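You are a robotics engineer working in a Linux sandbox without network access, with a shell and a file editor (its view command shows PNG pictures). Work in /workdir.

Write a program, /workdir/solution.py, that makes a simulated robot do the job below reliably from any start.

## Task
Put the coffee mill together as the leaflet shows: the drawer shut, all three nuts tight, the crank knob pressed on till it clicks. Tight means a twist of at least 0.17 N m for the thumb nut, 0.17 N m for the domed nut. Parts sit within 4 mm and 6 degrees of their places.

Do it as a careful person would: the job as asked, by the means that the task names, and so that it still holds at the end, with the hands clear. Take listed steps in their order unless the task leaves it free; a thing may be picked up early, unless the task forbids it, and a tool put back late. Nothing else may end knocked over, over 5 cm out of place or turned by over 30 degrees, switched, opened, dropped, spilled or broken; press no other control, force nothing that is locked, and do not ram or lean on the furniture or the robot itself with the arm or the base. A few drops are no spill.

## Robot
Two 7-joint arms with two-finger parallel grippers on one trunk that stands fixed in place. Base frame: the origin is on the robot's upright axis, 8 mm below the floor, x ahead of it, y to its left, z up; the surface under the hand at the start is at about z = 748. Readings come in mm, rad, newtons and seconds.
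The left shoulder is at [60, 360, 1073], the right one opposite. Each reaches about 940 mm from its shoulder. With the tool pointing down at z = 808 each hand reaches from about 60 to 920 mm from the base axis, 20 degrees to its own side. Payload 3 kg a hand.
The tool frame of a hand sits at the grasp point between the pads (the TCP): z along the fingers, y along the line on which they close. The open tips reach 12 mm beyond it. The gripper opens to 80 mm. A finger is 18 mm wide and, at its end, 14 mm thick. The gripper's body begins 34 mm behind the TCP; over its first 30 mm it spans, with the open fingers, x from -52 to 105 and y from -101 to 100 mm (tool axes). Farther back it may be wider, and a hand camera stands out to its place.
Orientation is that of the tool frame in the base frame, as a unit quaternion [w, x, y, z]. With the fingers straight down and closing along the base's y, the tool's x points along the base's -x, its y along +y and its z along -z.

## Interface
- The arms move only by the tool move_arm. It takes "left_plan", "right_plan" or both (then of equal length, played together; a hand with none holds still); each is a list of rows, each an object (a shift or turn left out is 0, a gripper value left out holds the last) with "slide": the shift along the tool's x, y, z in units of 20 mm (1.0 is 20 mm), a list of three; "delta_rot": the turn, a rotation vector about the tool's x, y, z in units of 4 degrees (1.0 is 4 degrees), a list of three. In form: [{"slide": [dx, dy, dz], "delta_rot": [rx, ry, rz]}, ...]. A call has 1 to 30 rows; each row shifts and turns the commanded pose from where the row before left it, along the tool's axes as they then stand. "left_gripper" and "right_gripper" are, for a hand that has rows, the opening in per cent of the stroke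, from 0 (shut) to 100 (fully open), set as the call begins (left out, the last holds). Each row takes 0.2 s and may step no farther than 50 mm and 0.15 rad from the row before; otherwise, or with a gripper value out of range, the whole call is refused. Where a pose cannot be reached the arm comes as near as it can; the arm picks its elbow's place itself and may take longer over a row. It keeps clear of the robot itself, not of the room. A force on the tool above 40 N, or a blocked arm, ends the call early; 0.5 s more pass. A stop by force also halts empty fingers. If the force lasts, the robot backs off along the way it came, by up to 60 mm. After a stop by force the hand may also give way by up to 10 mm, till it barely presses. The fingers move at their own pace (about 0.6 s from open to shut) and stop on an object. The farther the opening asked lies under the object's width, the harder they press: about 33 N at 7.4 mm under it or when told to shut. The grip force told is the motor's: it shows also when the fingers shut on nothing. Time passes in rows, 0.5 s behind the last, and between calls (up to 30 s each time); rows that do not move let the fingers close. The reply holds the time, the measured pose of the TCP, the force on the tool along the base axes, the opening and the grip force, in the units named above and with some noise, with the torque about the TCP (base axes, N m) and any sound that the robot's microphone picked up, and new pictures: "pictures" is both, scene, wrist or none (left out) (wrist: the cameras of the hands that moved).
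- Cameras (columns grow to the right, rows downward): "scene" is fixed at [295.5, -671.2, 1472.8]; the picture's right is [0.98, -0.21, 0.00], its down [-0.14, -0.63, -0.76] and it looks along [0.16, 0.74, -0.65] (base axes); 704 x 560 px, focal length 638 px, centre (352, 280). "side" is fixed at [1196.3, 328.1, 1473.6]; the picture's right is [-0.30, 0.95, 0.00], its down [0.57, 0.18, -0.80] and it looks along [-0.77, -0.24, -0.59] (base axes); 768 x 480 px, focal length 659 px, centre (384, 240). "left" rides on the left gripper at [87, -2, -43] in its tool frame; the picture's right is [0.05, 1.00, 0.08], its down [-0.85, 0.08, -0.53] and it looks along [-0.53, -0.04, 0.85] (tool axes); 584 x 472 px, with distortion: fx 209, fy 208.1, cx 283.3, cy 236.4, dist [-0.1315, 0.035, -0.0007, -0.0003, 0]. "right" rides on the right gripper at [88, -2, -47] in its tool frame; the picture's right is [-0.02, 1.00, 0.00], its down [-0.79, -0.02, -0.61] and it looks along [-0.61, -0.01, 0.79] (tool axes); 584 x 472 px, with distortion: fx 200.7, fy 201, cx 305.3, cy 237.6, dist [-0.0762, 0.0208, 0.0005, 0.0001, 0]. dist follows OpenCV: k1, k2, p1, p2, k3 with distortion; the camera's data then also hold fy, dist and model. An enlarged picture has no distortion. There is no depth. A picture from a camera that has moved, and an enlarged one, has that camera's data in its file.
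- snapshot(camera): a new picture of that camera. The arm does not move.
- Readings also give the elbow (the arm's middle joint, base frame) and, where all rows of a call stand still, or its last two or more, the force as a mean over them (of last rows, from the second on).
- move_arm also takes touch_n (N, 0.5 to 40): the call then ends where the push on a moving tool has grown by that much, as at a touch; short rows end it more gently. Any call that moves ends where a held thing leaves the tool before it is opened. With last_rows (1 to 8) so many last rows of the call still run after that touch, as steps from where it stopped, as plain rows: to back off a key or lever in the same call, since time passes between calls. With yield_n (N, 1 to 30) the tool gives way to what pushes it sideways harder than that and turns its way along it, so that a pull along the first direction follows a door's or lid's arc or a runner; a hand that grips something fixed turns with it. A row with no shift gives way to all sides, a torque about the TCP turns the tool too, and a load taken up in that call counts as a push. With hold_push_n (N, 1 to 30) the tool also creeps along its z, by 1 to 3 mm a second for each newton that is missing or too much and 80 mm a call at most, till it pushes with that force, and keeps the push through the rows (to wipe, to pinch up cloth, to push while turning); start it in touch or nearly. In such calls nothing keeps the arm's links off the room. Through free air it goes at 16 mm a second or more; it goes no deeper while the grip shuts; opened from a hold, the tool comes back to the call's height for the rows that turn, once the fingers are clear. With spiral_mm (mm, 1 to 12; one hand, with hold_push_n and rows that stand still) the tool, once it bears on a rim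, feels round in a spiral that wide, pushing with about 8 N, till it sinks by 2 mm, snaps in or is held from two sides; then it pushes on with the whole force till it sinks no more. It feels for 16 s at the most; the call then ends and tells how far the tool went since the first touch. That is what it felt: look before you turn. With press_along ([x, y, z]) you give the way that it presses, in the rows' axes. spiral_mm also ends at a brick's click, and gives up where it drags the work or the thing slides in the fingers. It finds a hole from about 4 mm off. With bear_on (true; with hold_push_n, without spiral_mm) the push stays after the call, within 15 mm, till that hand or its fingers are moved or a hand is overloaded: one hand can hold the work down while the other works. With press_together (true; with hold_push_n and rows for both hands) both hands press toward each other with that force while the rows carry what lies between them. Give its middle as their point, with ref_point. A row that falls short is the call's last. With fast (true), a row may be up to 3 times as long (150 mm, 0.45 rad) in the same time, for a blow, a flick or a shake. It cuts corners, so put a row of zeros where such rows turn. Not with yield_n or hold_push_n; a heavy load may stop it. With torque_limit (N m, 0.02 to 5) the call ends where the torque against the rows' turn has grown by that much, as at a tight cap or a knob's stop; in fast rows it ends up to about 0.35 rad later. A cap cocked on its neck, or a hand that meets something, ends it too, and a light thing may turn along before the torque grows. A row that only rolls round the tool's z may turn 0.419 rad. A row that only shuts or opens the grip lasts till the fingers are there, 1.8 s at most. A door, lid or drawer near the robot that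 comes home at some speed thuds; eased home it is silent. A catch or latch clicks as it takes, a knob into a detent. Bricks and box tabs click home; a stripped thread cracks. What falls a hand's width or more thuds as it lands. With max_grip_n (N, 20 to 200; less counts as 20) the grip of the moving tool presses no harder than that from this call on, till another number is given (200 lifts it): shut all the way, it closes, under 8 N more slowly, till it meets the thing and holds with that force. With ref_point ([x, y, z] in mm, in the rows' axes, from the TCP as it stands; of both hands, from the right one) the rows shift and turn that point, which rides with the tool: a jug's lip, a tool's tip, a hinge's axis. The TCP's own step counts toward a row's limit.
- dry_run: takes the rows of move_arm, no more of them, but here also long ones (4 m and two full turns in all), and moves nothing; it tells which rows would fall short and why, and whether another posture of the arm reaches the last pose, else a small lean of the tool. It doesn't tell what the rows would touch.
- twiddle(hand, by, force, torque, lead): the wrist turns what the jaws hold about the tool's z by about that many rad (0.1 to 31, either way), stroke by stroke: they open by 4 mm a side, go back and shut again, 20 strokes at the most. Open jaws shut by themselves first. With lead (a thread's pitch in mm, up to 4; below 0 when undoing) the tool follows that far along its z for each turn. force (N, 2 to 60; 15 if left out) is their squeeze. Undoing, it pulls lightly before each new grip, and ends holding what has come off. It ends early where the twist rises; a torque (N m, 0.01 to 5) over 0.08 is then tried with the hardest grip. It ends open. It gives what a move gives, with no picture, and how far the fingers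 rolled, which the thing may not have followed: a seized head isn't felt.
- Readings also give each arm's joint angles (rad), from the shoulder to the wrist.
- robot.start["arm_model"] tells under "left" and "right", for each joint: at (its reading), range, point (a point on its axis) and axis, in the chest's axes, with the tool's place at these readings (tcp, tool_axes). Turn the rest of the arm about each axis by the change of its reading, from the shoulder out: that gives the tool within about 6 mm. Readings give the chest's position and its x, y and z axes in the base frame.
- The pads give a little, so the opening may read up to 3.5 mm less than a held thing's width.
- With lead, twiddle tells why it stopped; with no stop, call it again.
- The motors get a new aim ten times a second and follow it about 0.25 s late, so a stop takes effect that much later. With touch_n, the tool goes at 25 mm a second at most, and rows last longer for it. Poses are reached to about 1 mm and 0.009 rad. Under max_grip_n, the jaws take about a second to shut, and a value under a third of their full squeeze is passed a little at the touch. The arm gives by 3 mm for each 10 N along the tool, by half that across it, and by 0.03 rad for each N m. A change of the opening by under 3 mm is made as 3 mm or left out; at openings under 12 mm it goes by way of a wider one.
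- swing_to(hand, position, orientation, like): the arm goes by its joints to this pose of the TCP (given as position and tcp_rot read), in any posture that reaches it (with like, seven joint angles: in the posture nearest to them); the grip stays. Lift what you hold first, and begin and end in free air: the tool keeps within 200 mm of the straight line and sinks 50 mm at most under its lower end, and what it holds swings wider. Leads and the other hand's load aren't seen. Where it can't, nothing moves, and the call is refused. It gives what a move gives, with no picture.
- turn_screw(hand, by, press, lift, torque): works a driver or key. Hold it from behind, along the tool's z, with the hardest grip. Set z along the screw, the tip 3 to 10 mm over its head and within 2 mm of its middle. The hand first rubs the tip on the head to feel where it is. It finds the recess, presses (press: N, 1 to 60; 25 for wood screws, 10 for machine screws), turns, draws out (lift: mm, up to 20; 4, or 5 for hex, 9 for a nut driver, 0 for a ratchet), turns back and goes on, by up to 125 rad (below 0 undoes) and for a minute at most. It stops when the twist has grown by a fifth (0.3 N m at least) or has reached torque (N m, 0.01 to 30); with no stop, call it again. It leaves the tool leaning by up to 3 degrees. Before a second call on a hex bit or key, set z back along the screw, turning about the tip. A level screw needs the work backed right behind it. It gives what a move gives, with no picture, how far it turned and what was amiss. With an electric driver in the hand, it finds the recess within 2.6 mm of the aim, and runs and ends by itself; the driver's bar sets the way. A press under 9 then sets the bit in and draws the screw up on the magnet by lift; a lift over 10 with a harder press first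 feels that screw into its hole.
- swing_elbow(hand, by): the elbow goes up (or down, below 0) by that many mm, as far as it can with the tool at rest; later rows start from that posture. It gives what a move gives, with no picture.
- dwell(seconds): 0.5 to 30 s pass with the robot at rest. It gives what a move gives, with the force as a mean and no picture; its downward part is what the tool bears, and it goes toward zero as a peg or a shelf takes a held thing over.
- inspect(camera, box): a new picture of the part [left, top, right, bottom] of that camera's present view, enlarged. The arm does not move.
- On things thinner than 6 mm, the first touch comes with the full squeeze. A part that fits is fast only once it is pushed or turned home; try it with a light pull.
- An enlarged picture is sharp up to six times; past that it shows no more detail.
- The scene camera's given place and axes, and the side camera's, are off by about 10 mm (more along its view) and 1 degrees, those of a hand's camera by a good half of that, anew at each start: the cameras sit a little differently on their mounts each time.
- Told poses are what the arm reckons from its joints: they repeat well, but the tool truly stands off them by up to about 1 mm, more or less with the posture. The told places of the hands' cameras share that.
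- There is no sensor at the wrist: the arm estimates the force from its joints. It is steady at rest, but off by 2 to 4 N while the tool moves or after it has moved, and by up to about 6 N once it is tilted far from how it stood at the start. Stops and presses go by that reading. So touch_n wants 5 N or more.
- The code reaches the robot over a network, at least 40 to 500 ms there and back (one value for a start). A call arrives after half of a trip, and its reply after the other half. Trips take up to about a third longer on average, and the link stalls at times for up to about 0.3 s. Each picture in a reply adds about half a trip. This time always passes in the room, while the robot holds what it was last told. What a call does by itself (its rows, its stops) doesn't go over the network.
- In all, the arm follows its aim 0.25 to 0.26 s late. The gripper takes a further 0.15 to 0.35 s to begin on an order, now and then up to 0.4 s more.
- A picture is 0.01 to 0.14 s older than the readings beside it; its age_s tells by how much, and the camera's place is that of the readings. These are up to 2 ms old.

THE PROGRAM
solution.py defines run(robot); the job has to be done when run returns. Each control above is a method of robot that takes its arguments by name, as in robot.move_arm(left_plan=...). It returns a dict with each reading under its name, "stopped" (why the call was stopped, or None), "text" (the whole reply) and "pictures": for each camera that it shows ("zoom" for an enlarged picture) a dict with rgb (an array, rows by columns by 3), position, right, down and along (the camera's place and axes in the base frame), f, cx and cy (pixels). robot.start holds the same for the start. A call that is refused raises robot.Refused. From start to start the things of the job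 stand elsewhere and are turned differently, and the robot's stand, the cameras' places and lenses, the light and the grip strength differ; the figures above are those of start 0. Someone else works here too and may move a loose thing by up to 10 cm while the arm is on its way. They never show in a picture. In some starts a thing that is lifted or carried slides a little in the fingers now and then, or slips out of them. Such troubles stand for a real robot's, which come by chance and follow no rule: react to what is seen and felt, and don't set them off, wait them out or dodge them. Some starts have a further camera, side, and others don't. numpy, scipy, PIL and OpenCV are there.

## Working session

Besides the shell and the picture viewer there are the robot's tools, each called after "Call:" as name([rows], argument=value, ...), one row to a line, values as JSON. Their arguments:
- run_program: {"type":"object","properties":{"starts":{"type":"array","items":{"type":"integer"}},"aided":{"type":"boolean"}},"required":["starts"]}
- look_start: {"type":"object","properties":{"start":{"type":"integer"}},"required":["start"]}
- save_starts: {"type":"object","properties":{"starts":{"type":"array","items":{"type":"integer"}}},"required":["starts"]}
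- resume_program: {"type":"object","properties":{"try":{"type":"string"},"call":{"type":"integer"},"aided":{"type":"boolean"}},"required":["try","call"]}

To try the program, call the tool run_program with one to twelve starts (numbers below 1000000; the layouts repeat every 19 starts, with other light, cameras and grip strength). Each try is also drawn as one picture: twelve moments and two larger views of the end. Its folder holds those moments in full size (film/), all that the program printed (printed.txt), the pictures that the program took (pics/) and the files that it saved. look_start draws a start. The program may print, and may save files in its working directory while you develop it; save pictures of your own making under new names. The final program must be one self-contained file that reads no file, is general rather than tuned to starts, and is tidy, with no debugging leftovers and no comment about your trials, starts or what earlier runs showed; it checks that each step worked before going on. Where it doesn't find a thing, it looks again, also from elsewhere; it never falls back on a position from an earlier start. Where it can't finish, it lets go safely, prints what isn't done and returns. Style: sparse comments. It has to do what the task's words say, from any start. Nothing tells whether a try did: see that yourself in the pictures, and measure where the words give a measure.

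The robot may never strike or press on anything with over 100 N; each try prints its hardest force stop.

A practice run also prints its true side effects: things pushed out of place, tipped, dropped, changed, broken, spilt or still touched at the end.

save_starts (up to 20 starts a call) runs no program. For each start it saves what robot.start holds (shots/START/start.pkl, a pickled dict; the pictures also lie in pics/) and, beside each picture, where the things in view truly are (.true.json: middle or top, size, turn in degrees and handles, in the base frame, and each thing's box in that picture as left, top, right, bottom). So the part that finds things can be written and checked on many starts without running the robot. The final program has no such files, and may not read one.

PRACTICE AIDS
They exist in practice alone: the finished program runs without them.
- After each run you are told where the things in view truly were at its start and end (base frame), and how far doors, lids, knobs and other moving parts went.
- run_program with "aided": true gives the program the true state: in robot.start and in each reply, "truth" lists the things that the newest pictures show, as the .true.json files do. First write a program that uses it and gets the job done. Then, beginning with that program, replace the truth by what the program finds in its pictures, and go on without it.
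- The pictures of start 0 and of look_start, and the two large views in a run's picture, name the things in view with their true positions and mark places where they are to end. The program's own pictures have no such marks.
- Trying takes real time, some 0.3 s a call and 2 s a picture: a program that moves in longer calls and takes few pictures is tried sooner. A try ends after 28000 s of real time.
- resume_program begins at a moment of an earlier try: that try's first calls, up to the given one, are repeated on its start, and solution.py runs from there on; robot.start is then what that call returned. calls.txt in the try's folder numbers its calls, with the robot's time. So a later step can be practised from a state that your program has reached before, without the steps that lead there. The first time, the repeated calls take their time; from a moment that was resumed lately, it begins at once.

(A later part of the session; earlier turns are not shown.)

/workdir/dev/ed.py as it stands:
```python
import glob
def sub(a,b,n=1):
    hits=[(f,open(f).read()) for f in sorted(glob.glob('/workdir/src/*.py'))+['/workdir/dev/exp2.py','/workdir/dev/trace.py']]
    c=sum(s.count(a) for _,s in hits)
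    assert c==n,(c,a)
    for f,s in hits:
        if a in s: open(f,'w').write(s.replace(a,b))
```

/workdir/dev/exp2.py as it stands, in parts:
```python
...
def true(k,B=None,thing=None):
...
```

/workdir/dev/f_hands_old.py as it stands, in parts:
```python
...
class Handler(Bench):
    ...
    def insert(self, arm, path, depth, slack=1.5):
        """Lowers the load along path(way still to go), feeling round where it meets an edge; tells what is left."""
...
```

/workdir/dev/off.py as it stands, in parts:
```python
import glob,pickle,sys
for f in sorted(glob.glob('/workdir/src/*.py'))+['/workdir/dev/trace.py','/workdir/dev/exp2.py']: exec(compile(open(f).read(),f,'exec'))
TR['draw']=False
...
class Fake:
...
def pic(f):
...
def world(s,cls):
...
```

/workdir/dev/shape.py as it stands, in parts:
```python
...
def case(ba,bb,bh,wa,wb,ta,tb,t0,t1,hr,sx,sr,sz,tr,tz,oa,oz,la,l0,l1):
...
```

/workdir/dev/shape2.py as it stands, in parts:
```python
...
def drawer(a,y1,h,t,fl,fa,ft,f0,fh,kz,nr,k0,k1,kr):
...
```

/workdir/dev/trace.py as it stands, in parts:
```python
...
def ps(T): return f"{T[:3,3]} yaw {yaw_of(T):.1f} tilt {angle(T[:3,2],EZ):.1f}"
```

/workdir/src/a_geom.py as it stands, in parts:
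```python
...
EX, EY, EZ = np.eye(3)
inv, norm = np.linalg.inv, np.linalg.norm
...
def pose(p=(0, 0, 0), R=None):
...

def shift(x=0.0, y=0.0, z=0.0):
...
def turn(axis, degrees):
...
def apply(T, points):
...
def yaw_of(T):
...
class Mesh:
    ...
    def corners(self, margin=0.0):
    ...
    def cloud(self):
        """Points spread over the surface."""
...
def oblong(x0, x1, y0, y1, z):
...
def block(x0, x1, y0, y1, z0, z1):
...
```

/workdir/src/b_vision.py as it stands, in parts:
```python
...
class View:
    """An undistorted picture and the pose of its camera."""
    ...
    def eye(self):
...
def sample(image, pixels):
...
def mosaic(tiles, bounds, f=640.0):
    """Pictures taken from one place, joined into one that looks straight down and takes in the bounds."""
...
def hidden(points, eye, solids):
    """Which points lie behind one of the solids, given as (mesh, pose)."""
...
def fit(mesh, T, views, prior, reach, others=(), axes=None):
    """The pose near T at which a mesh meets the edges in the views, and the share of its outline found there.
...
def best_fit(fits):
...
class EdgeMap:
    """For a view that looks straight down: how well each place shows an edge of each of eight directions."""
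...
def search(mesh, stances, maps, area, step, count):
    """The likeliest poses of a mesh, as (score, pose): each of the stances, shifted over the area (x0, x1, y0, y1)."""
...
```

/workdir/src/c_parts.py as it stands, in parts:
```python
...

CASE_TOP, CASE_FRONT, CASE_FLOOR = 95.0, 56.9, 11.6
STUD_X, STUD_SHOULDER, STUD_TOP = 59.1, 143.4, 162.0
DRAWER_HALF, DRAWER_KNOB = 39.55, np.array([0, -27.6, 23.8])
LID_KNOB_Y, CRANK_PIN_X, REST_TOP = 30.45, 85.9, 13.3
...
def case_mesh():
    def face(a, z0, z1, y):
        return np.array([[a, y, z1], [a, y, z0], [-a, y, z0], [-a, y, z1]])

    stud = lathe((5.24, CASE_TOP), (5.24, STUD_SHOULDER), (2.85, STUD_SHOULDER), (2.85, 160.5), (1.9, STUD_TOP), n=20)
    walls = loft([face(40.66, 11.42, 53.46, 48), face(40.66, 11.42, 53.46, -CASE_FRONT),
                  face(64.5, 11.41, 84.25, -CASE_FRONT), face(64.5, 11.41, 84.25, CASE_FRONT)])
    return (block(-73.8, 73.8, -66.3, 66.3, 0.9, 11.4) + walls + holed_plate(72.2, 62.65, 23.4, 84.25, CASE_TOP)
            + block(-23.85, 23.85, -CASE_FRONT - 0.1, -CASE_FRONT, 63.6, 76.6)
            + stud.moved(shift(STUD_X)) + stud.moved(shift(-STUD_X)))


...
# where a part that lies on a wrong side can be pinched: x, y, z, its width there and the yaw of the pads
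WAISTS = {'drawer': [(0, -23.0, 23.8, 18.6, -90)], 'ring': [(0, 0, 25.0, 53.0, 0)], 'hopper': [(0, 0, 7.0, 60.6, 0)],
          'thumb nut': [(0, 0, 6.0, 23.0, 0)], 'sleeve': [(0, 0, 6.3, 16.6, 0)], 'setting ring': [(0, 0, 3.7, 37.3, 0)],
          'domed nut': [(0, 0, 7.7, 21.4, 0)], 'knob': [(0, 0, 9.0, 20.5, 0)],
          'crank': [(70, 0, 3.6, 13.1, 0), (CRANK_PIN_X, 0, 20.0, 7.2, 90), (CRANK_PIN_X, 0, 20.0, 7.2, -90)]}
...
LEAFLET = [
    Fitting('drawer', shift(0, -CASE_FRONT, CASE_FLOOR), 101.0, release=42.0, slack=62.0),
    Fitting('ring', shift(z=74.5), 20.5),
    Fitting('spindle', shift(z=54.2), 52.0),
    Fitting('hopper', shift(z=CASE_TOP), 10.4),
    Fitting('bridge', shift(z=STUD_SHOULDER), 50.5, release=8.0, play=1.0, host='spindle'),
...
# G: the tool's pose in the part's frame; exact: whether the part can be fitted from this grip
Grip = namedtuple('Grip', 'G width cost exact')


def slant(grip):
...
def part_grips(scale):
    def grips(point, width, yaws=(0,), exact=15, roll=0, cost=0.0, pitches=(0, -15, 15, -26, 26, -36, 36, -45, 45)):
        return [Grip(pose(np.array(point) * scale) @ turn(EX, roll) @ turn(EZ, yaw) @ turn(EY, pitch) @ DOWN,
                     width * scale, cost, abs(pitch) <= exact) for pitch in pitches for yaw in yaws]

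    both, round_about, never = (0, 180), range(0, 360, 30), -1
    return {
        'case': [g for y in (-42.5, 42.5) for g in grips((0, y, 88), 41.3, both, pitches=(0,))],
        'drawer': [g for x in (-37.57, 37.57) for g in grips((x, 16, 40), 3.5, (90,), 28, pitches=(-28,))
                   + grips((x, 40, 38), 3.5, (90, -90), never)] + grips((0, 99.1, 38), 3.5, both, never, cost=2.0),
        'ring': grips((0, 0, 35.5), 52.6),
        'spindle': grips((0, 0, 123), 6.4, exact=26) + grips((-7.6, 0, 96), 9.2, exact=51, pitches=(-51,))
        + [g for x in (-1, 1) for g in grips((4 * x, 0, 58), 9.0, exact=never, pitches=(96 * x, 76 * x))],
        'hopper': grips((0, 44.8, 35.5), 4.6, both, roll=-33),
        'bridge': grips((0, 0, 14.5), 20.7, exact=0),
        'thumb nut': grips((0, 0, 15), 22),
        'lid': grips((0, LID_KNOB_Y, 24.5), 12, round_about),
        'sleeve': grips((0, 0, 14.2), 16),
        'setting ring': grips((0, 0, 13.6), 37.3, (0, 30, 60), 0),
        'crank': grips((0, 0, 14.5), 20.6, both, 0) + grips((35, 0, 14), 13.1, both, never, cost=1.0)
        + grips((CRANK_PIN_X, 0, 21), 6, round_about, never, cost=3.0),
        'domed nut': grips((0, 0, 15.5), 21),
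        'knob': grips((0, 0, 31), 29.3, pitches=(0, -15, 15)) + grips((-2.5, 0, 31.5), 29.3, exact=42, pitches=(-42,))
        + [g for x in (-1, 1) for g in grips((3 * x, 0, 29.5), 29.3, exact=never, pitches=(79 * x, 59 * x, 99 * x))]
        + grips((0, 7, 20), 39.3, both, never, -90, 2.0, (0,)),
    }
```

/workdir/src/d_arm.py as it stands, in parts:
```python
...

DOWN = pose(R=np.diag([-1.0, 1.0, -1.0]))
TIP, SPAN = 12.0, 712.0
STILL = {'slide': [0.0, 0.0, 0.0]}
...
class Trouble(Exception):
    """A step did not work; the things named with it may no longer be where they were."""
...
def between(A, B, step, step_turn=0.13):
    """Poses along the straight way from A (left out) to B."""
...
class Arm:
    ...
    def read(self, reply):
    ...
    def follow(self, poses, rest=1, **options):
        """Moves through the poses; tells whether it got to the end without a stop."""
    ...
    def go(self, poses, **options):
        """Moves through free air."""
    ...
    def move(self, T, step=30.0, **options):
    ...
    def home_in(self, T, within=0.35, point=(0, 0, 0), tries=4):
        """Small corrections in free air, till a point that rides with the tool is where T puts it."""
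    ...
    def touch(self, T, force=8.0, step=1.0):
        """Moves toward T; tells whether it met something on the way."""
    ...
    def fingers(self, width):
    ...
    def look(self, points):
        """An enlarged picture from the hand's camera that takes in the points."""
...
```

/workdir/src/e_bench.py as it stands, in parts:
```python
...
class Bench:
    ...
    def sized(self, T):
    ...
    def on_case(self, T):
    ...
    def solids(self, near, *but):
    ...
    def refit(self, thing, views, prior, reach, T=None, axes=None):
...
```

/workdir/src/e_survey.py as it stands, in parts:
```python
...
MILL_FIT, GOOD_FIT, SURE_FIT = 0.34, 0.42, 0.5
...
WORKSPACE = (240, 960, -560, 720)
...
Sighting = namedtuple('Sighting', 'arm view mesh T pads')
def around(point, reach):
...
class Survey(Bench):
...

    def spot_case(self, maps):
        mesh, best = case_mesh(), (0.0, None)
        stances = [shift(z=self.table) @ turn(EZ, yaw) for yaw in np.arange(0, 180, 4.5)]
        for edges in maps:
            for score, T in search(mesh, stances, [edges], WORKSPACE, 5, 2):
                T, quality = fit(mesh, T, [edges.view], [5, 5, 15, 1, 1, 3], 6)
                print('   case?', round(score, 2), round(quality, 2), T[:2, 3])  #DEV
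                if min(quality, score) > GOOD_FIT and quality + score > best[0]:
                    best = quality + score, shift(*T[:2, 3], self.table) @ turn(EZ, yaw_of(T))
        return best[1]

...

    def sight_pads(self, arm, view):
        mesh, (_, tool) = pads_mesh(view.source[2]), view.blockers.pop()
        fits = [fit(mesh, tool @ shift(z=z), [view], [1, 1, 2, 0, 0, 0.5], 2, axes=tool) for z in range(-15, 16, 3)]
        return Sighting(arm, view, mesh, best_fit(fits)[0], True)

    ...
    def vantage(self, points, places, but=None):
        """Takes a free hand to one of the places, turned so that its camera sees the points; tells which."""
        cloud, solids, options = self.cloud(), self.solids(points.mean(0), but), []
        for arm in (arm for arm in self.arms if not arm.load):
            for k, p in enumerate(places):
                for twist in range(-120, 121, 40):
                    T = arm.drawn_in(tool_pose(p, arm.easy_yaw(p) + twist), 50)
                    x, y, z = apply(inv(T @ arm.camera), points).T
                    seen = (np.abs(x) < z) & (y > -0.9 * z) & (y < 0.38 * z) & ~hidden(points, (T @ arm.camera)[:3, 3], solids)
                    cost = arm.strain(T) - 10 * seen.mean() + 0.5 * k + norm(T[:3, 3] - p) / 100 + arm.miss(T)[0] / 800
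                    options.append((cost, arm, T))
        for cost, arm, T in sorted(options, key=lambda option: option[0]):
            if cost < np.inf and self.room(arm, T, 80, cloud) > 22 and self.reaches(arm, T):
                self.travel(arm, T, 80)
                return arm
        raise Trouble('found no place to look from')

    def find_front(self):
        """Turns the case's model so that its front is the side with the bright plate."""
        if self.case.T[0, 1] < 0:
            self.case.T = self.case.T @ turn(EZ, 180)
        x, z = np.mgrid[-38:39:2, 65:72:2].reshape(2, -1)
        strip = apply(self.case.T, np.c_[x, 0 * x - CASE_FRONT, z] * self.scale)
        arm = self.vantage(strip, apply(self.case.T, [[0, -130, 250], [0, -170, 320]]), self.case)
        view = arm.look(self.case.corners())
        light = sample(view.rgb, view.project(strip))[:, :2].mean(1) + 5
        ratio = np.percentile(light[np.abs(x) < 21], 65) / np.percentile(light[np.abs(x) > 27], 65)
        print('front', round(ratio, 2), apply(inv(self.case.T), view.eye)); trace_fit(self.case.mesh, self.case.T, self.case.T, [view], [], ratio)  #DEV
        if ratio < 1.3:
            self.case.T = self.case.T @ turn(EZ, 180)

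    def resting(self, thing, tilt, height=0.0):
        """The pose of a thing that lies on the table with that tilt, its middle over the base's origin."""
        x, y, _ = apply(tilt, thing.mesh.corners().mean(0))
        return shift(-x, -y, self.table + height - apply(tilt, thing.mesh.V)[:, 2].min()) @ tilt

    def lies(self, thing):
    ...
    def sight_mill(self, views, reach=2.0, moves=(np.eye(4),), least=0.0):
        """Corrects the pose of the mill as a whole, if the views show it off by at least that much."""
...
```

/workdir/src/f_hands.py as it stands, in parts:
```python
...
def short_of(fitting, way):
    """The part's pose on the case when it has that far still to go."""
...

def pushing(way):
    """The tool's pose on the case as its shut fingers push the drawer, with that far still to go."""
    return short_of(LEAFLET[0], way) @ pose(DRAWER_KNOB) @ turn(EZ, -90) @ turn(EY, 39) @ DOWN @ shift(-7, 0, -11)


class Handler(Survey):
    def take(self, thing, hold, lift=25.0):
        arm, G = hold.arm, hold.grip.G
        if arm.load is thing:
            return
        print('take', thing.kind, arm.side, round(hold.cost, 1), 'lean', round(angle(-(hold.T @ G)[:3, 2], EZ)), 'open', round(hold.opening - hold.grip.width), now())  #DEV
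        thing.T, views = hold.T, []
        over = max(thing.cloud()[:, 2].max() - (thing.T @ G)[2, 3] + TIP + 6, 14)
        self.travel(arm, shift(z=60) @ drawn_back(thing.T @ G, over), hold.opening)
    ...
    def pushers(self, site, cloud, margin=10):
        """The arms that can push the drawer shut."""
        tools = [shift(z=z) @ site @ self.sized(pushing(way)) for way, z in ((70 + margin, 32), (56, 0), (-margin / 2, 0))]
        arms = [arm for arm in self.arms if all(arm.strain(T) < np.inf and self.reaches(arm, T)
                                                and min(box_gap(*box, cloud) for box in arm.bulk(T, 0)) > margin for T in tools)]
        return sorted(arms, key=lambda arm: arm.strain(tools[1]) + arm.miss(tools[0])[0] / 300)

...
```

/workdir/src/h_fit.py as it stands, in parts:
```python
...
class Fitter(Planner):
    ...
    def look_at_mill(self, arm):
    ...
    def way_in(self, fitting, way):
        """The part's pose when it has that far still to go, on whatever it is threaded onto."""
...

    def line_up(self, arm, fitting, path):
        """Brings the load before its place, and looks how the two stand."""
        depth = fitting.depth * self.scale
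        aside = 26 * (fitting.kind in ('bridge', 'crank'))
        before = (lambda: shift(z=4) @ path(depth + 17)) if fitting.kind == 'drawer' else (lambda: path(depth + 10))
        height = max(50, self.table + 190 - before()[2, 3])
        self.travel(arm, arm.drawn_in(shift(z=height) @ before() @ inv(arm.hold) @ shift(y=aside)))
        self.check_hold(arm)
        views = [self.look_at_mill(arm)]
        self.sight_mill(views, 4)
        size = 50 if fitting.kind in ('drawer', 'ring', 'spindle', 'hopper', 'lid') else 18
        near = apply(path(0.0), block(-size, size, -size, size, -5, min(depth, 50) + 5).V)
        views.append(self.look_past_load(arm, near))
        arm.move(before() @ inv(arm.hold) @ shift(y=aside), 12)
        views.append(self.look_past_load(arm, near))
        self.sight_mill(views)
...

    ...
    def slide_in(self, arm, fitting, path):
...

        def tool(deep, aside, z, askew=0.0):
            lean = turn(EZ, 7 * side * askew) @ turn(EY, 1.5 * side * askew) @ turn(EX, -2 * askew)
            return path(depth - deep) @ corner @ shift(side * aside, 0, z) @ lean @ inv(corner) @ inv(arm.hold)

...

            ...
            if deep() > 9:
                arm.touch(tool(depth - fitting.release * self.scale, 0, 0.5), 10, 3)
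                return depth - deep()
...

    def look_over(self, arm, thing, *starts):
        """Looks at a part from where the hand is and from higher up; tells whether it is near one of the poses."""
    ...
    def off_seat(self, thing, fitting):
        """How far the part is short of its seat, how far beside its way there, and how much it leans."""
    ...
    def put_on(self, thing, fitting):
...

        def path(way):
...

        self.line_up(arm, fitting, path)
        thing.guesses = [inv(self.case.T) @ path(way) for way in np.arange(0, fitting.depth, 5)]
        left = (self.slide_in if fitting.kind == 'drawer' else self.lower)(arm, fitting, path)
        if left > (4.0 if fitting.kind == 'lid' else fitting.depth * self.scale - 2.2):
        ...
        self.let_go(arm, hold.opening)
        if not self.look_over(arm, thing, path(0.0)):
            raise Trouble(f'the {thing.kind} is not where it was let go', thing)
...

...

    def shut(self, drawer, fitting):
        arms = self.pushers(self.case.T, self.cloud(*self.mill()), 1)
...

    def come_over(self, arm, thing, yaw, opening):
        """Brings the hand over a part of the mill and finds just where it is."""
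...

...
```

View /workdir/v/a.png

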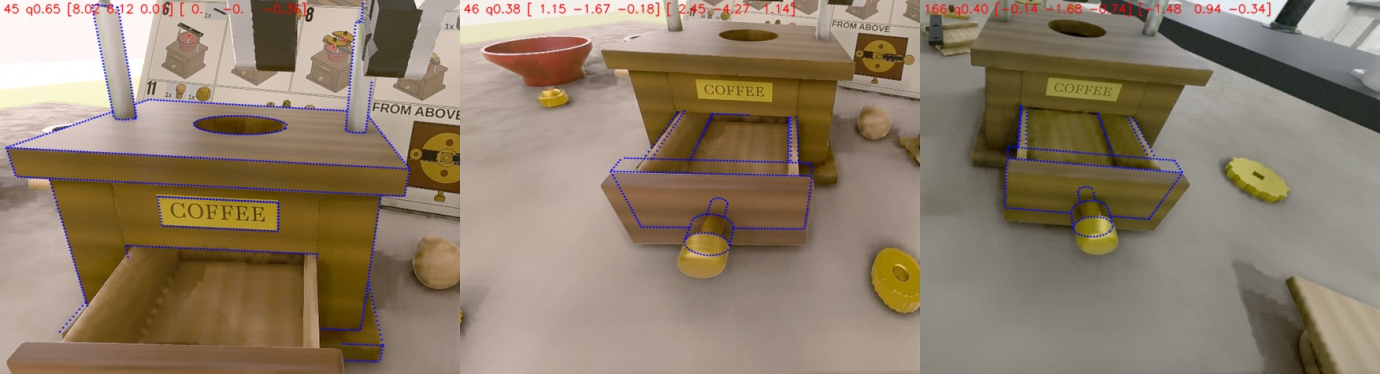

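```bash
cd /workdir; cat > /tmp/e.py <<'E'
import sys,re; sys.path.insert(0,'/workdir/dev')
from ed import sub
def cut(f,a,b,new):
    p='/workdir/src/'+f; s=open(p).read(); i=s.index(a); j=s.index(b,i); open(p,'w').write(s[:i]+new+s[j:])
sub("""grips((x, 16, 40), 3.5, (90,), 28, pitches=(-28,))""","""grips((x, 18, 40), 3.5, (90,), 20, pitches=(-20,))""")
sub("release=42.0, slack=62.0","release=59.0, slack=82.0")
sub("DRAWER_HALF, DRAWER_KNOB = 39.55, np.array([0, -27.6, 23.8])","DRAWER_HALF, DRAWER_KNOB = 39.55, (0, -23.0, 23.8)")
sub("[(0, -23.0, 23.8, 18.6, -90)]","[(*DRAWER_KNOB, 18.6, -90)]")
sub("CASE_TOP, CASE_FRONT, CASE_FLOOR = 95.0, 56.9, 11.6","CASE_TOP, CASE_FRONT, CASE_FLOOR, CASE_LEDGE = 95.0, 56.9, 11.6, 66.3")
sub("block(-73.8, 73.8, -66.3, 66.3, 0.9, 11.4) + walls + holed","block(-73.8, 73.8, -CASE_LEDGE, CASE_LEDGE, 0.9, 11.4) + walls + holed")
cut('f_hands.py','def pushing(way):','class Handler','')
sub("Grip = namedtuple('Grip', 'G width cost exact')\n","Grip = namedtuple('Grip', 'G width cost exact')\nAT_DRAWER_KNOB = pose(DRAWER_KNOB) @ turn(EZ, -90) @ turn(EY, 41) @ DOWN @ shift(-3, 0, -6.5)\n")
sub('''        tools = [shift(z=z) @ site @ self.sized(pushing(way)) for way, z in ((70 + margin, 32), (56, 0), (-margin / 2, 0))]
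''','''        tools = [shift(z=z) @ site @ self.sized(short_of(LEAFLET[0], way) @ AT_DRAWER_KNOB)
                 for way, z in ((66 + margin, 38), (60 + margin, 0), (-margin / 2, 0))]
''')
sub('''            lean = turn(EZ, 7 * side * askew) @ turn(EY, 1.5 * side * askew) @ turn(EX, -2 * askew)''','''            lean = turn(EZ, 7 * side * askew) @ turn(EY, 1.5 * side * askew) @ turn(EX, -1 - askew)''')
sub("arm.touch(tool(depth - fitting.release * self.scale, 0, 0.5), 10, 3)","arm.touch(tool(depth - fitting.release * self.scale, 0, 0), 10, 3)")
sub('''        thing.guesses = [inv(self.case.T) @ path(way) for way in np.arange(0, fitting.depth, 5)]
''','''        thing.guesses = [inv(self.case.T) @ T @ way_round for T in self.halts(fitting)]
''')
sub("if not self.look_over(arm, thing, path(0.0)):","if not self.look_over(arm, thing, *self.case.T @ thing.guesses):")
sub('''    def line_up(self, arm''','''    def halts(self, fitting):
        """Where the part may come to rest on its way in; a drawer that is half out droops."""
        ledge = self.on_case(shift(0, -CASE_LEDGE, CASE_FLOOR))
        return [ledge @ turn(EX, 4 * (fitting.kind == 'drawer' and way > 50)) @ inv(ledge) @ self.way_in(fitting, way)
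                for way in np.arange(0, fitting.depth, 4)]

    def line_up(self, arm''')
cut('h_fit.py','    def shut(self','    def come_over','''    def slide_home(self, arm, drawer, fitting):
        """Lifts the drawer level by its knob, so that it passes under the bar in the case, and slides it home."""
        knob, hold, site = self.sized(pose(DRAWER_KNOB)), inv(arm.T) @ drawer.T, self.case.T

        def tool(way):
            lift = np.interp(way, [0, 40], [1, 3])
            return self.way_in(fitting, way) @ knob @ shift(z=lift) @ turn(EX, -lift / 2) @ inv(knob) @ inv(hold)

        way = self.off_seat(drawer, fitting)[0]
        arm.go(between(arm.aim, tool(way + 2), 1.5, 0.02))
        if way > 46:
            stopped = arm.touch(tool(42), 10, 2)
            self.sight_mill([self.look_at_mill(arm)], 1.5, [shift(y=y) for y in (0, 4, 8, 12)], 5)
            if stopped or self.case.T is not site:
                return
        arm.touch(tool(-2.0), 12, 2)
        print('  pushed', ps(inv(tool(0)) @ arm.T), arm.force)  #DEV

    def shut(self, drawer, fitting):
        drawer.seated, width = False, WAISTS['drawer'][0][3] * self.scale
        arms = self.pushers(self.case.T, self.cloud(drawer, self.case), 1)
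        if not arms:
            raise Trouble('there is no room to push the drawer')
        arm = arms[0]
        self.travel(arm, shift(z=38) @ self.on_case(short_of(fitting, 66) @ AT_DRAWER_KNOB), width + 12)
        views = [self.look_at_mill(arm), arm.look(apply(self.case.T, block(-50, 50, -170, -50, 0, 60).V))]
        self.sight_mill(views[:1], 4)
        drawer.T, quality = best_fit(self.refit(drawer, views[1:], [1, 2, 2, 2, 0.3, 1.5], 3, T, T) for T in self.halts(fitting))
        print('  drawer at', ps(inv(self.case.T) @ drawer.T), round(quality, 2), true('drawer', self, drawer))  #DEV
        T = drawer.T @ self.sized(AT_DRAWER_KNOB)
        if quality < MILL_FIT or not arm.follow(between(arm.aim, shift(z=22) @ T, 5) + between(shift(z=22) @ T, T, 3), touch_n=10):
            raise Trouble('the hand did not get to the knob of the drawer', self.case)
        arm.home_in(T, tries=2)
        arm.fingers(0)
        print('  knob width', arm.width)  #DEV
        if abs(arm.width - width) < 3:
            self.slide_home(arm, drawer, fitting)
        arm.fingers(width + 9)
        arm.move(pose(35 * EZ - 15 * self.case.T[:3, 1]) @ arm.T, 6)
        if not self.look_over(arm, drawer, *self.halts(fitting)) or self.off_seat(drawer, fitting)[0] > 1.8:
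            raise Trouble('the drawer is not shut')
        drawer.seated = True

''')
cut('e_survey.py','        if self.case.T[0, 1] < 0:','    def resting','''        x, z = np.mgrid[-38:39:2, 65:72:2].reshape(2, -1)
        places = [(aside, *place) for place in ((-130, 250), (-170, 320), (-90, 210)) for aside in (0, -100, 100)]
        for T in sorted((self.case.T, self.case.T @ turn(EZ, 180)), key=lambda T: -T[0, 1]):
            strip = apply(T, np.c_[x, 0 * x - CASE_FRONT - 0.3, z] * self.scale)
            view = self.vantage(strip + 3 * EZ, apply(T, places)).look(self.case.corners())
            pixels = view.project(strip)
            if (view.inside(pixels) & ~hidden(strip + EZ, view.eye, self.solids(strip[0]) + view.blockers)).mean() > 0.7:
                light = sample(view.rgb, pixels)[:, :2].mean(1) + 5
                ratio = np.percentile(light[np.abs(x) < 21], 65) / np.percentile(light[np.abs(x) > 27], 65)
                print('front', round(ratio, 2), apply(inv(T), view.eye))  #DEV
                self.case.T = T if ratio > 1.3 else T @ turn(EZ, 180)
                return
        raise Trouble('neither the front nor the back of the case can be seen')

''')
sub("10 * seen.mean() + 0.5 * k +","10 * seen.mean() + 0.5 * k ** 0.7 +")
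E
python3 /tmp/e.py; sed -i 's/^import glob$/import glob\ndef cut(f,a,b,new):\n    p="\/workdir\/src\/"+f; s=open(p).read(); i=s.index(a); j=s.index(b,i) if b else len(s); open(p,"w").write(s[:i]+new+s[j:])/' dev/ed.py
cat > /tmp/a.py <<'E'
exec(open('/workdir/dev/off.py').read())
class V:
    blockers=[]; rgb=np.zeros((9,9,3),np.uint8)
    def __init__(s,C): s.C=C; s.eye=C[:3,3]
    def project(s,p): X=apply(inv(s.C),p); s.X=X[:,:2]/X[:,2:]; return s.X*0+4
    def inside(s,u): return (np.abs(s.X)<[1.3,1.05]).all(1)&(s.X[:,1]<.5)
def travel(s,arm,T,o=None): arm.fake=T; s.n+=1
Arm.look=lambda a,p: V(a.fake@a.camera); Survey.travel=travel
import builtins; print=lambda *a:None
for s in (3,15,17,13,1,8):
    B=world(s,Survey); B.middle=B.case.T[1,3]-50; T0=B.case.T; o=[]
    for yaw in range(0,180,20):
        B.case.T=T0@turn(EZ,yaw); B.n=0
        try: B.find_front(); o.append(B.n)
        except Trouble as e: o.append('X')
    builtins.print(s,o)
E
python3 /tmp/a.py; python3 dev/pp.py 3 460 035_36:$(grep inspect runs/035_start36/calls.txt | awk 'NR>=7&&NR<=12{print $1}' | paste -sd,)
```

```text
Traceback (most recent call last):
  File "/tmp/a.py", line 1, in <module>
    exec(open('/workdir/dev/off.py').read())
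    ~~~~^^^^^^^^^^^^^^^^^^^^^^^^^^^^^^^^^^^^
  File "<string>", line 2, in <module>
  File "/workdir/src/c_parts.py", line 135, in <module>
    AT_DRAWER_KNOB = pose(DRAWER_KNOB) @ turn(EZ, -90) @ turn(EY, 41) @ DOWN @ shift(-3, 0, -6.5)
                                                                        ^^^^
NameError: name 'DOWN' is not defined
```

View /workdir/v/a.png

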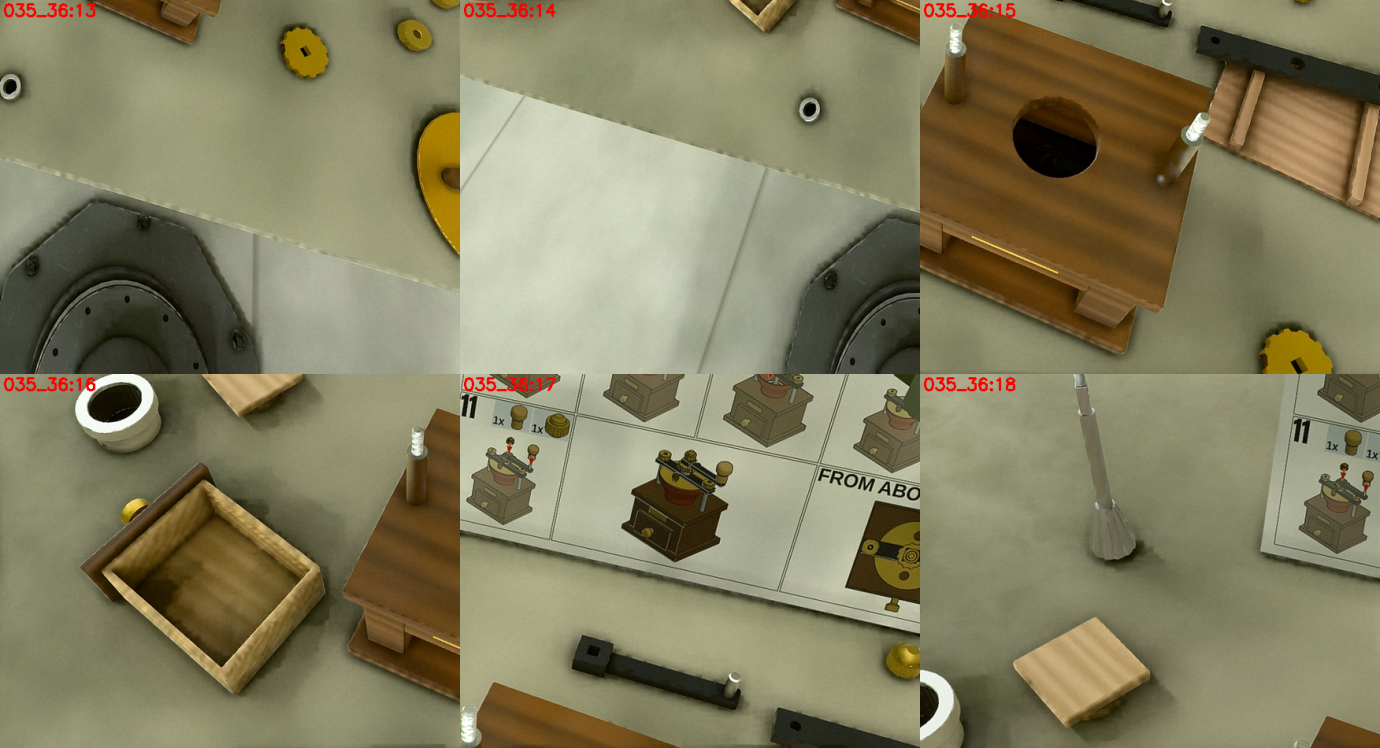

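```bash
cd /workdir; tail -8 runs/035_start36/log.txt | cut -c1-160; cat > /tmp/e.py <<'E'
import sys,re; sys.path.insert(0,'/workdir/dev')
from ed import *
sub("DOWN = pose(R=np.diag([-1.0, 1.0, -1.0]))\nTIP","TIP")
sub("AT_DRAWER_KNOB = pose(","DOWN = pose(R=np.diag([-1.0, 1.0, -1.0]))\nAT_DRAWER_KNOB = pose(")
cut('e_survey.py','    def spot_case','    def sight_pads','''    def fit_case(self, T, edges, reach):
        """The case near T in one view, whatever its scale and the camera's errors make its height seem."""
        mesh, stances = case_mesh(), [pose((0, 0, self.table + z), T) @ turn(EZ, yaw) for z in range(-30, 41, 10) for yaw in (-3, 0, 3)]
        score, T = (search(mesh, stances, [edges], around(T[:3, 3], reach), 3, 1) or [(0.0, T)])[0]
        return (*fit(mesh, T, [edges.view], [5, 5, 10, 0.5, 0.5, 3], 4), score)

    def spot_case(self, maps):
        stances, best = [shift(z=self.table + z) @ turn(EZ, yaw) for z in (-12, 16) for yaw in np.arange(0, 180, 4.5)], (0.0, None)
        for edges in maps:
            for _, T in search(case_mesh(), stances, [edges], WORKSPACE, 5, 3):
                T, quality, score = self.fit_case(T, edges, 45)
                print('   case?', round(score, 2), round(quality, 2), T[:3, 3])  #DEV
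                if min(quality, score) > GOOD_FIT and quality + score > best[0]:
                    best = quality + score, shift(*T[:2, 3], self.table) @ turn(EZ, yaw_of(T))
        return best[1]

    def sight_case(self, arm, view):
        edges = EdgeMap(mosaic([view], apply(self.case.T, oblong(-200, 200, -200, 200, 0)), 450))
        return Sighting(arm, view, case_mesh(), fit(case_mesh(), self.fit_case(self.case.T, edges, 90)[0], [view], [3, 3, 5, 0.5, 0.5, 1], 2)[0], False)

''')
sub('''        return Sighting(arm, view, case_mesh(), fit(case_mesh(), self.fit_case(self.case.T, edges, 90)[0], [view], [3, 3, 5, 0.5, 0.5, 1], 2)[0], False)
''','''        mesh, T = case_mesh(), self.fit_case(self.case.T, edges, 90)[0]
        return Sighting(arm, view, mesh, fit(mesh, T, [view], [3, 3, 5, 0.5, 0.5, 1], 2)[0], False)
''')
E
python3 /tmp/e.py; python3 /tmp/a.py; cat > /tmp/b.py <<'E'
exec(open('/workdir/dev/off.py').read())
B=Survey(Fake(17)); fs=sorted(glob.glob('/workdir/runs/035_start36/pics/*zoom.png'),key=lambda f:int(os.path.basename(f).split('_')[0]))
maps=[]
for k in range(0,18,6):
    tiles=[View(pic(f),[]) for f in fs[k:k+6]]; g=shift(*tiles[0].eye[:2],B.table)
    maps.append(EdgeMap(mosaic(tiles,apply(g,oblong(-0.28,1.5,-0.66,0.66,0)*(tiles[0].eye[2]-B.table)))))
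t=time.time(); print(ps(B.spot_case(maps)),time.time()-t)
E
python3 /tmp/b.py; sed -n '/^def search/,/^def /p' src/b_vision.py
```

```text
  File "solution.py", line 2345, in recover
    self.free_hands()
    ~~~~~~~~~~~~~~~^^
  File "solution.py", line 2335, in free_hands
    T = arm.T @ arm.hold
        ~~~~~~^~~~~~~~~~
ValueError: matmul: Input operand 1 does not have enough dimensions (has 0, gufunc core with signature (n?,k),(k,m?)->(n?,m?) requires 1)

3 [1, 1, 1, 1, 1, 1, 1, 1, 1]
15 [1, 1, 1, 1, 1, 1, 1, 1, 1]
17 [1, 1, 1, 1, 1, 1, 1, 1, 1]
13 [1, 1, 1, 1, 1, 1, 1, 1, 1]
1 [1, 1, 1, 1, 1, 1, 1, 1, 1]
8 [1, 1, 1, 1, 1, 1, 1, 1, 1]
   case? 0.57 0.29 [ 784.04 -184.36  730.66]
   case? 0.56 0.29 [ 776.18 -194.8   747.04]
   case? 0.58 0.29 [ 785.01 -184.36  729.35]
   case? 0.77 0.67 [471.33  64.15 766.65]
   case? 0.77 0.67 [471.32  64.15 766.66]
   case? 0.55 0.67 [471.35  64.1  766.62]
   case? 0.58 0.35 [500.11 205.31 712.1 ]
   case? 0.51 0.36 [503.84 213.61 714.32]
   case? 0.57 0.31 [497.71 215.73 722.95]
[471.33  64.15 742.  ] yaw 72.4 tilt 0.0 1.4158391952514648
def search(mesh, stances, maps, area, step, count):
    """The likeliest poses of a mesh, as (score, pose): each of the stances, shifted over the area (x0, x1, y0, y1)."""
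    middle = mesh.corners().mean(0)
    layers = [m.spread(step * m.view.per_mm(apply(stances[0], middle))) for m in maps]
    offsets = np.arange(-80, 80, step)
    found = []
    for x, y in np.mgrid[area[0] + 80:area[1] + 80:160, area[2] + 80:area[3] + 80:160].reshape(2, -1).T:
        near = apply(shift(x, y) @ stances[0], middle) + np.mgrid[-70:71:70, -70:71:70, :1].reshape(3, -1).T
        useful = [(m.view, layer) for m, layer in zip(maps, layers) if m.view.inside(m.view.project(near)).any()]
        for T in shift(x, y) @ np.array(stances if useful else []).reshape(-1, 4, 4):
            total = seen = 0
            for view, layer in useful:
                points, directions = sketch(mesh, apply(inv(T), view.eye) - middle)
                points = apply(T, points)
                pixels, normals = edge_normals(view, points, directions @ T[:3, :3].T)
                way = np.round(np.arctan2(normals[:, 1], normals[:, 0]) * 8 / np.pi).astype(int) % 8
                moves = np.outer(view.f / (view.eye[2] - points[:, 2]), offsets)
                _, h, w = layer.shape
                columns = np.clip((pixels[:, :1] + moves + 1.5) // 2, 0, w - 1).astype(int)
                rows = np.clip((pixels[:, 1:] - moves + 1.5) // 2, 0, h - 1).astype(int)
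                sums = layer.take(((way[:, None] * h + rows) * w)[:, None] + columns[..., None]).sum(0, np.uint16)
                total, seen = total + sums % EdgeMap.SEEN, seen + sums // EdgeMap.SEEN
            score = np.float32(total / 15 / (np.maximum(seen, 42) + 6))
            peaks = np.argwhere((score > 0.2) & (score >= cv2.dilate(score, np.ones((9, 9)))))
            for i, j in sorted(peaks, key=lambda p: -score[p[0], p[1]])[:3]:
                found.append((score[i, j], shift(offsets[i], offsets[j]) @ T))
    best = []
    for score, T in sorted(found, key=lambda f: -f[0]):
        if all(norm(apply(T - other, mesh.corners()), axis=1).max() > 4 * step for _, other in best):
            best.append((score, T))
            if len(best) == count:
                break
    return best
```

```bash
cd /workdir && wc -l src/*.py && cat src/i_job.py && cat dev/config.py && cat dev/exp2.py && cat build.py
```

```text
   157 src/a_geom.py
   301 src/b_vision.py
   174 src/c_parts.py
   280 src/d_arm.py
   210 src/e_bench.py
   377 src/e_survey.py
   303 src/f_hands.py
   151 src/g_site.py
   391 src/h_fit.py
    85 src/i_job.py
  2429 total


# ---------------------------------------------------------------- the job

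class Job(Fitter):
    def __init__(self, robot):
        super().__init__(robot)
        self.lost = []

    def free_hands(self):
        """Notes loads that are gone, and takes empty hands off whatever they are on."""
        for arm in self.arms:
            arm.rows([STILL] * 2)
            arm.aim = arm.T
            if arm.load and not arm.holds_load():
                thing, arm.load = arm.load, None
                if thing is not self.case:
                    thing.T = shift(*arm.T[:2, 3]) @ self.resting(thing, np.eye(4))
                self.lost.append(thing)
            if not arm.load and arm.squeeze > 5 and arm.width > 2:
                arm.fingers(arm.width + 7)
            if arm.load is self.case:
                T = arm.T @ arm.hold
                self.set_down(Hold(0.0, arm, arm.grip, shift(*T[:2, 3], self.table) @ turn(EZ, yaw_of(T)), arm.width + 7))
                self.lost.append(self.case)
            elif arm.T[2, 3] < self.table + 290:
                arm.touch(arm.drawn_in(drawn_back(arm.T, 30)), 12, 4)
            if arm.tangled():
                arm.follow(between(arm.aim, shift(z=self.table + 380 - arm.T[2, 3]) @ arm.aim, 15))
                arm.swing(self.berth(arm, self.other(arm).shoulder))

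    def recover(self):
        self.free_hands()
        while self.lost:
            thing = self.lost[0]
            if any(arm.load is thing for arm in self.arms):
                self.put_aside(thing, self.picks(thing))
            else:
                self.find_again(thing)
            self.lost = [t for t in self.lost if t is not thing]

    def insist(self, step, *args):
        for attempt in range(10):
            try:
                if attempt:
                    self.recover()
                return step(*args)
            except (Trouble, self.robot.Refused) as trouble:
                print(f'{trouble}; trying again')
                on_trouble(self, trouble)  #DEV
                self.lost += getattr(trouble, 'things', ())
                last = trouble
        raise Trouble(str(last))

    def assemble(self, undone):
        finish = {'drawer': self.shut, 'thumb nut': self.tighten, 'domed nut': self.tighten, 'knob': self.press}
        while undone:
            fitting = undone[0]
            thing = self.insist(self.mount, fitting)
            if fitting.kind in finish:
                save(self, (len(undone), thing))  #DEV
                self.insist(finish[fitting.kind], thing, fitting)
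            if fitting.kind in ('domed nut', 'knob'):
                self.insist(self.point_crank)
            undone.pop(0)
            save(self, (len(undone), None))  #DEV

    def withdraw(self):
        self.unload()
        self.park()


def run(robot):
    job, undone = Job(robot), list(LEAFLET)
    try:
        job.insist(job.survey)
        job.insist(job.make_room)
        job.assemble(undone)
        print('The mill is put together.')
    except Trouble as trouble:
        print(f'Gave up: {trouble}. Not done: {", ".join(f.kind for f in undone)}.')
    try:
        job.insist(job.withdraw)
    except Trouble as trouble:
        print(f'The hands are not clear: {trouble}.')
UPTO=14
MOST=9

import traceback, json, io
class Counted:
    def __init__(s,r,n=0): s.r=r; s.n=n; s.start=r.start; s.Refused=r.Refused; TR['robot']=s
    def __getattr__(s,k):
        f=getattr(s.r,k)
        def g(**a):
            s.n+=1; return f(**a)
        return g
def save(B,tag=''):
    ix=lambda t: None if t is None else B.things.index(t)
    if isinstance(tag,tuple): tag=(tag[0],ix(tag[1]))
    pickle.dump(dict(things=[(t.kind,None if t.kind in B.meshes else (t.mesh.V,t.mesh.F),t.T,t.seated) for t in B.things],table=B.table,scale=B.scale,ground=B.ground,roomy=B.roomy,
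      arms=[dict(drift=a.drift,offset=a.offset,mount=a.mount,hold=a.hold,bias=a.bias,lens=a.lens,bracket=a.bracket,load=ix(a.load),grip=a.load and next((k for k,g in enumerate(B.grips[a.load.kind]) if g is a.grip),tuple(a.grip))) for a in B.arms],
      middle=B.middle,model=B.robot.start['arm_model'],n=B.robot.n,tag=tag),open(f'state_{B.robot.n}.pkl','wb'))
    print('== saved',B.robot.n,tag,now())
def load(cls,robot,path):
    S=pickle.load(open(path,'rb')); robot.start['arm_model']=S['model']; robot.n=S['n']
    robot.start['pictures']={k:a['lens'] for k,a in zip(('left','right'),S['arms'])}
    B=cls(robot); B.table=S['table']; B.set_scale(S['scale']); B.ground=S['ground']; B.roomy=S.get('roomy',True); B.middle=S['middle']
    for k,m,T,se in S['things']:
        t=Thing(k,B.meshes[k] if m is None else Mesh(*m),T); t.seated=se; B.things.append(t)
    B.case=B.part('case')
    for a,d in zip(B.arms,S['arms']):
        a.__dict__.update(d); a.aim=a.T
        if a.load is not None: a.load=B.things[a.load]; a.grip=Grip(*a.grip) if isinstance(a.grip,tuple) else B.grips[a.load.kind][a.grip]
    return B,S['tag']
NAME={'case':'mill case','drawer':'grounds drawer','ring':'burr ring','spindle':'burr spindle','hopper':'bean hopper','bridge':'bridge bar','lid':'half lid','sleeve':'spacer sleeve','crank':'crank arm','knob':'crank knob'}
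def true(k,B=None,thing=None):
    L=[t for t in TR.get('last') or [] if t['name']==NAME.get(k,k)]
    if not L: return ''
    if thing is None: return f"T:{k[:3]} yaw {L[0]['yaw']:.0f}"
    t=min(L,key=lambda t:norm(t['centre']-thing.middle)); return f"T: d{t['centre']-thing.middle} yaw {wrap(t['yaw']-yaw_of(B.case.T)):.0f} tilt {t['tilt']}"
def on_trouble(B,e):
    tb=traceback.extract_tb(e.__traceback__); print('!! TROUBLE',now(),'>'.join(f.name for f in tb[1:]))
    TR['troubles']=TR.get('troubles',0)+1
    if B.ground is not None: save(B,(14-len(B.mill())+1,None))
    if TR['troubles']>=TR.get('most',6): raise SystemError('too many troubles')
def run(robot):
    global print
    import builtins; LOG=open('log.txt','w'); print=lambda *a: builtins.print(*a,file=LOG,flush=True)
    robot=Counted(robot); C={}; exec(open('/workdir/dev/config.py').read(),C); TR['most']=C.get('MOST',6); TR['draw']=C.get('DRAW',True)
    try:
        if robot.start['t']>0: B,tag=load(Job,robot,'/workdir/runs/'+C['RES']+'.pkl')
        else:
            B=Job(robot); TR['draw']=False; B.insist(B.survey); tag='survey'; save(B,tag); TR['draw']=C.get('DRAW',True)
        if tag=='survey' and C.get('EXEC'): tag=(14,None)
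        if tag=='survey': B.insist(B.make_room); tag=(14,None); save(B,tag)
        undone=LEAFLET[14-tag[0]:C.get('UPTO',14)]
        if tag[1] is not None:
            real=B.mount
            def once(f): B.mount=real; return B.things[tag[1]]
            B.mount=once
        if C.get('EXEC'): exec(open('/workdir/dev/steps.py').read(),{**globals(),**locals()})
        else: B.assemble(undone); B.withdraw(); print('DONE',now())
    except (Exception) as e: print('FAILED',now(),traceback.format_exc()[-900:])
import glob,sys
final='final' in sys.argv
files=sorted(glob.glob('/workdir/src/*.py'))+[a for a in sys.argv[1:] if a.endswith('.py')]
s=''.join(open(f).read() for f in files)
if final: s=''.join(l for l in s.splitlines(True) if '#DEV' not in l)
open('/workdir/solution.py','w').write(s); compile(s,'solution.py','exec'); print(len(s.splitlines()),'lines')
```

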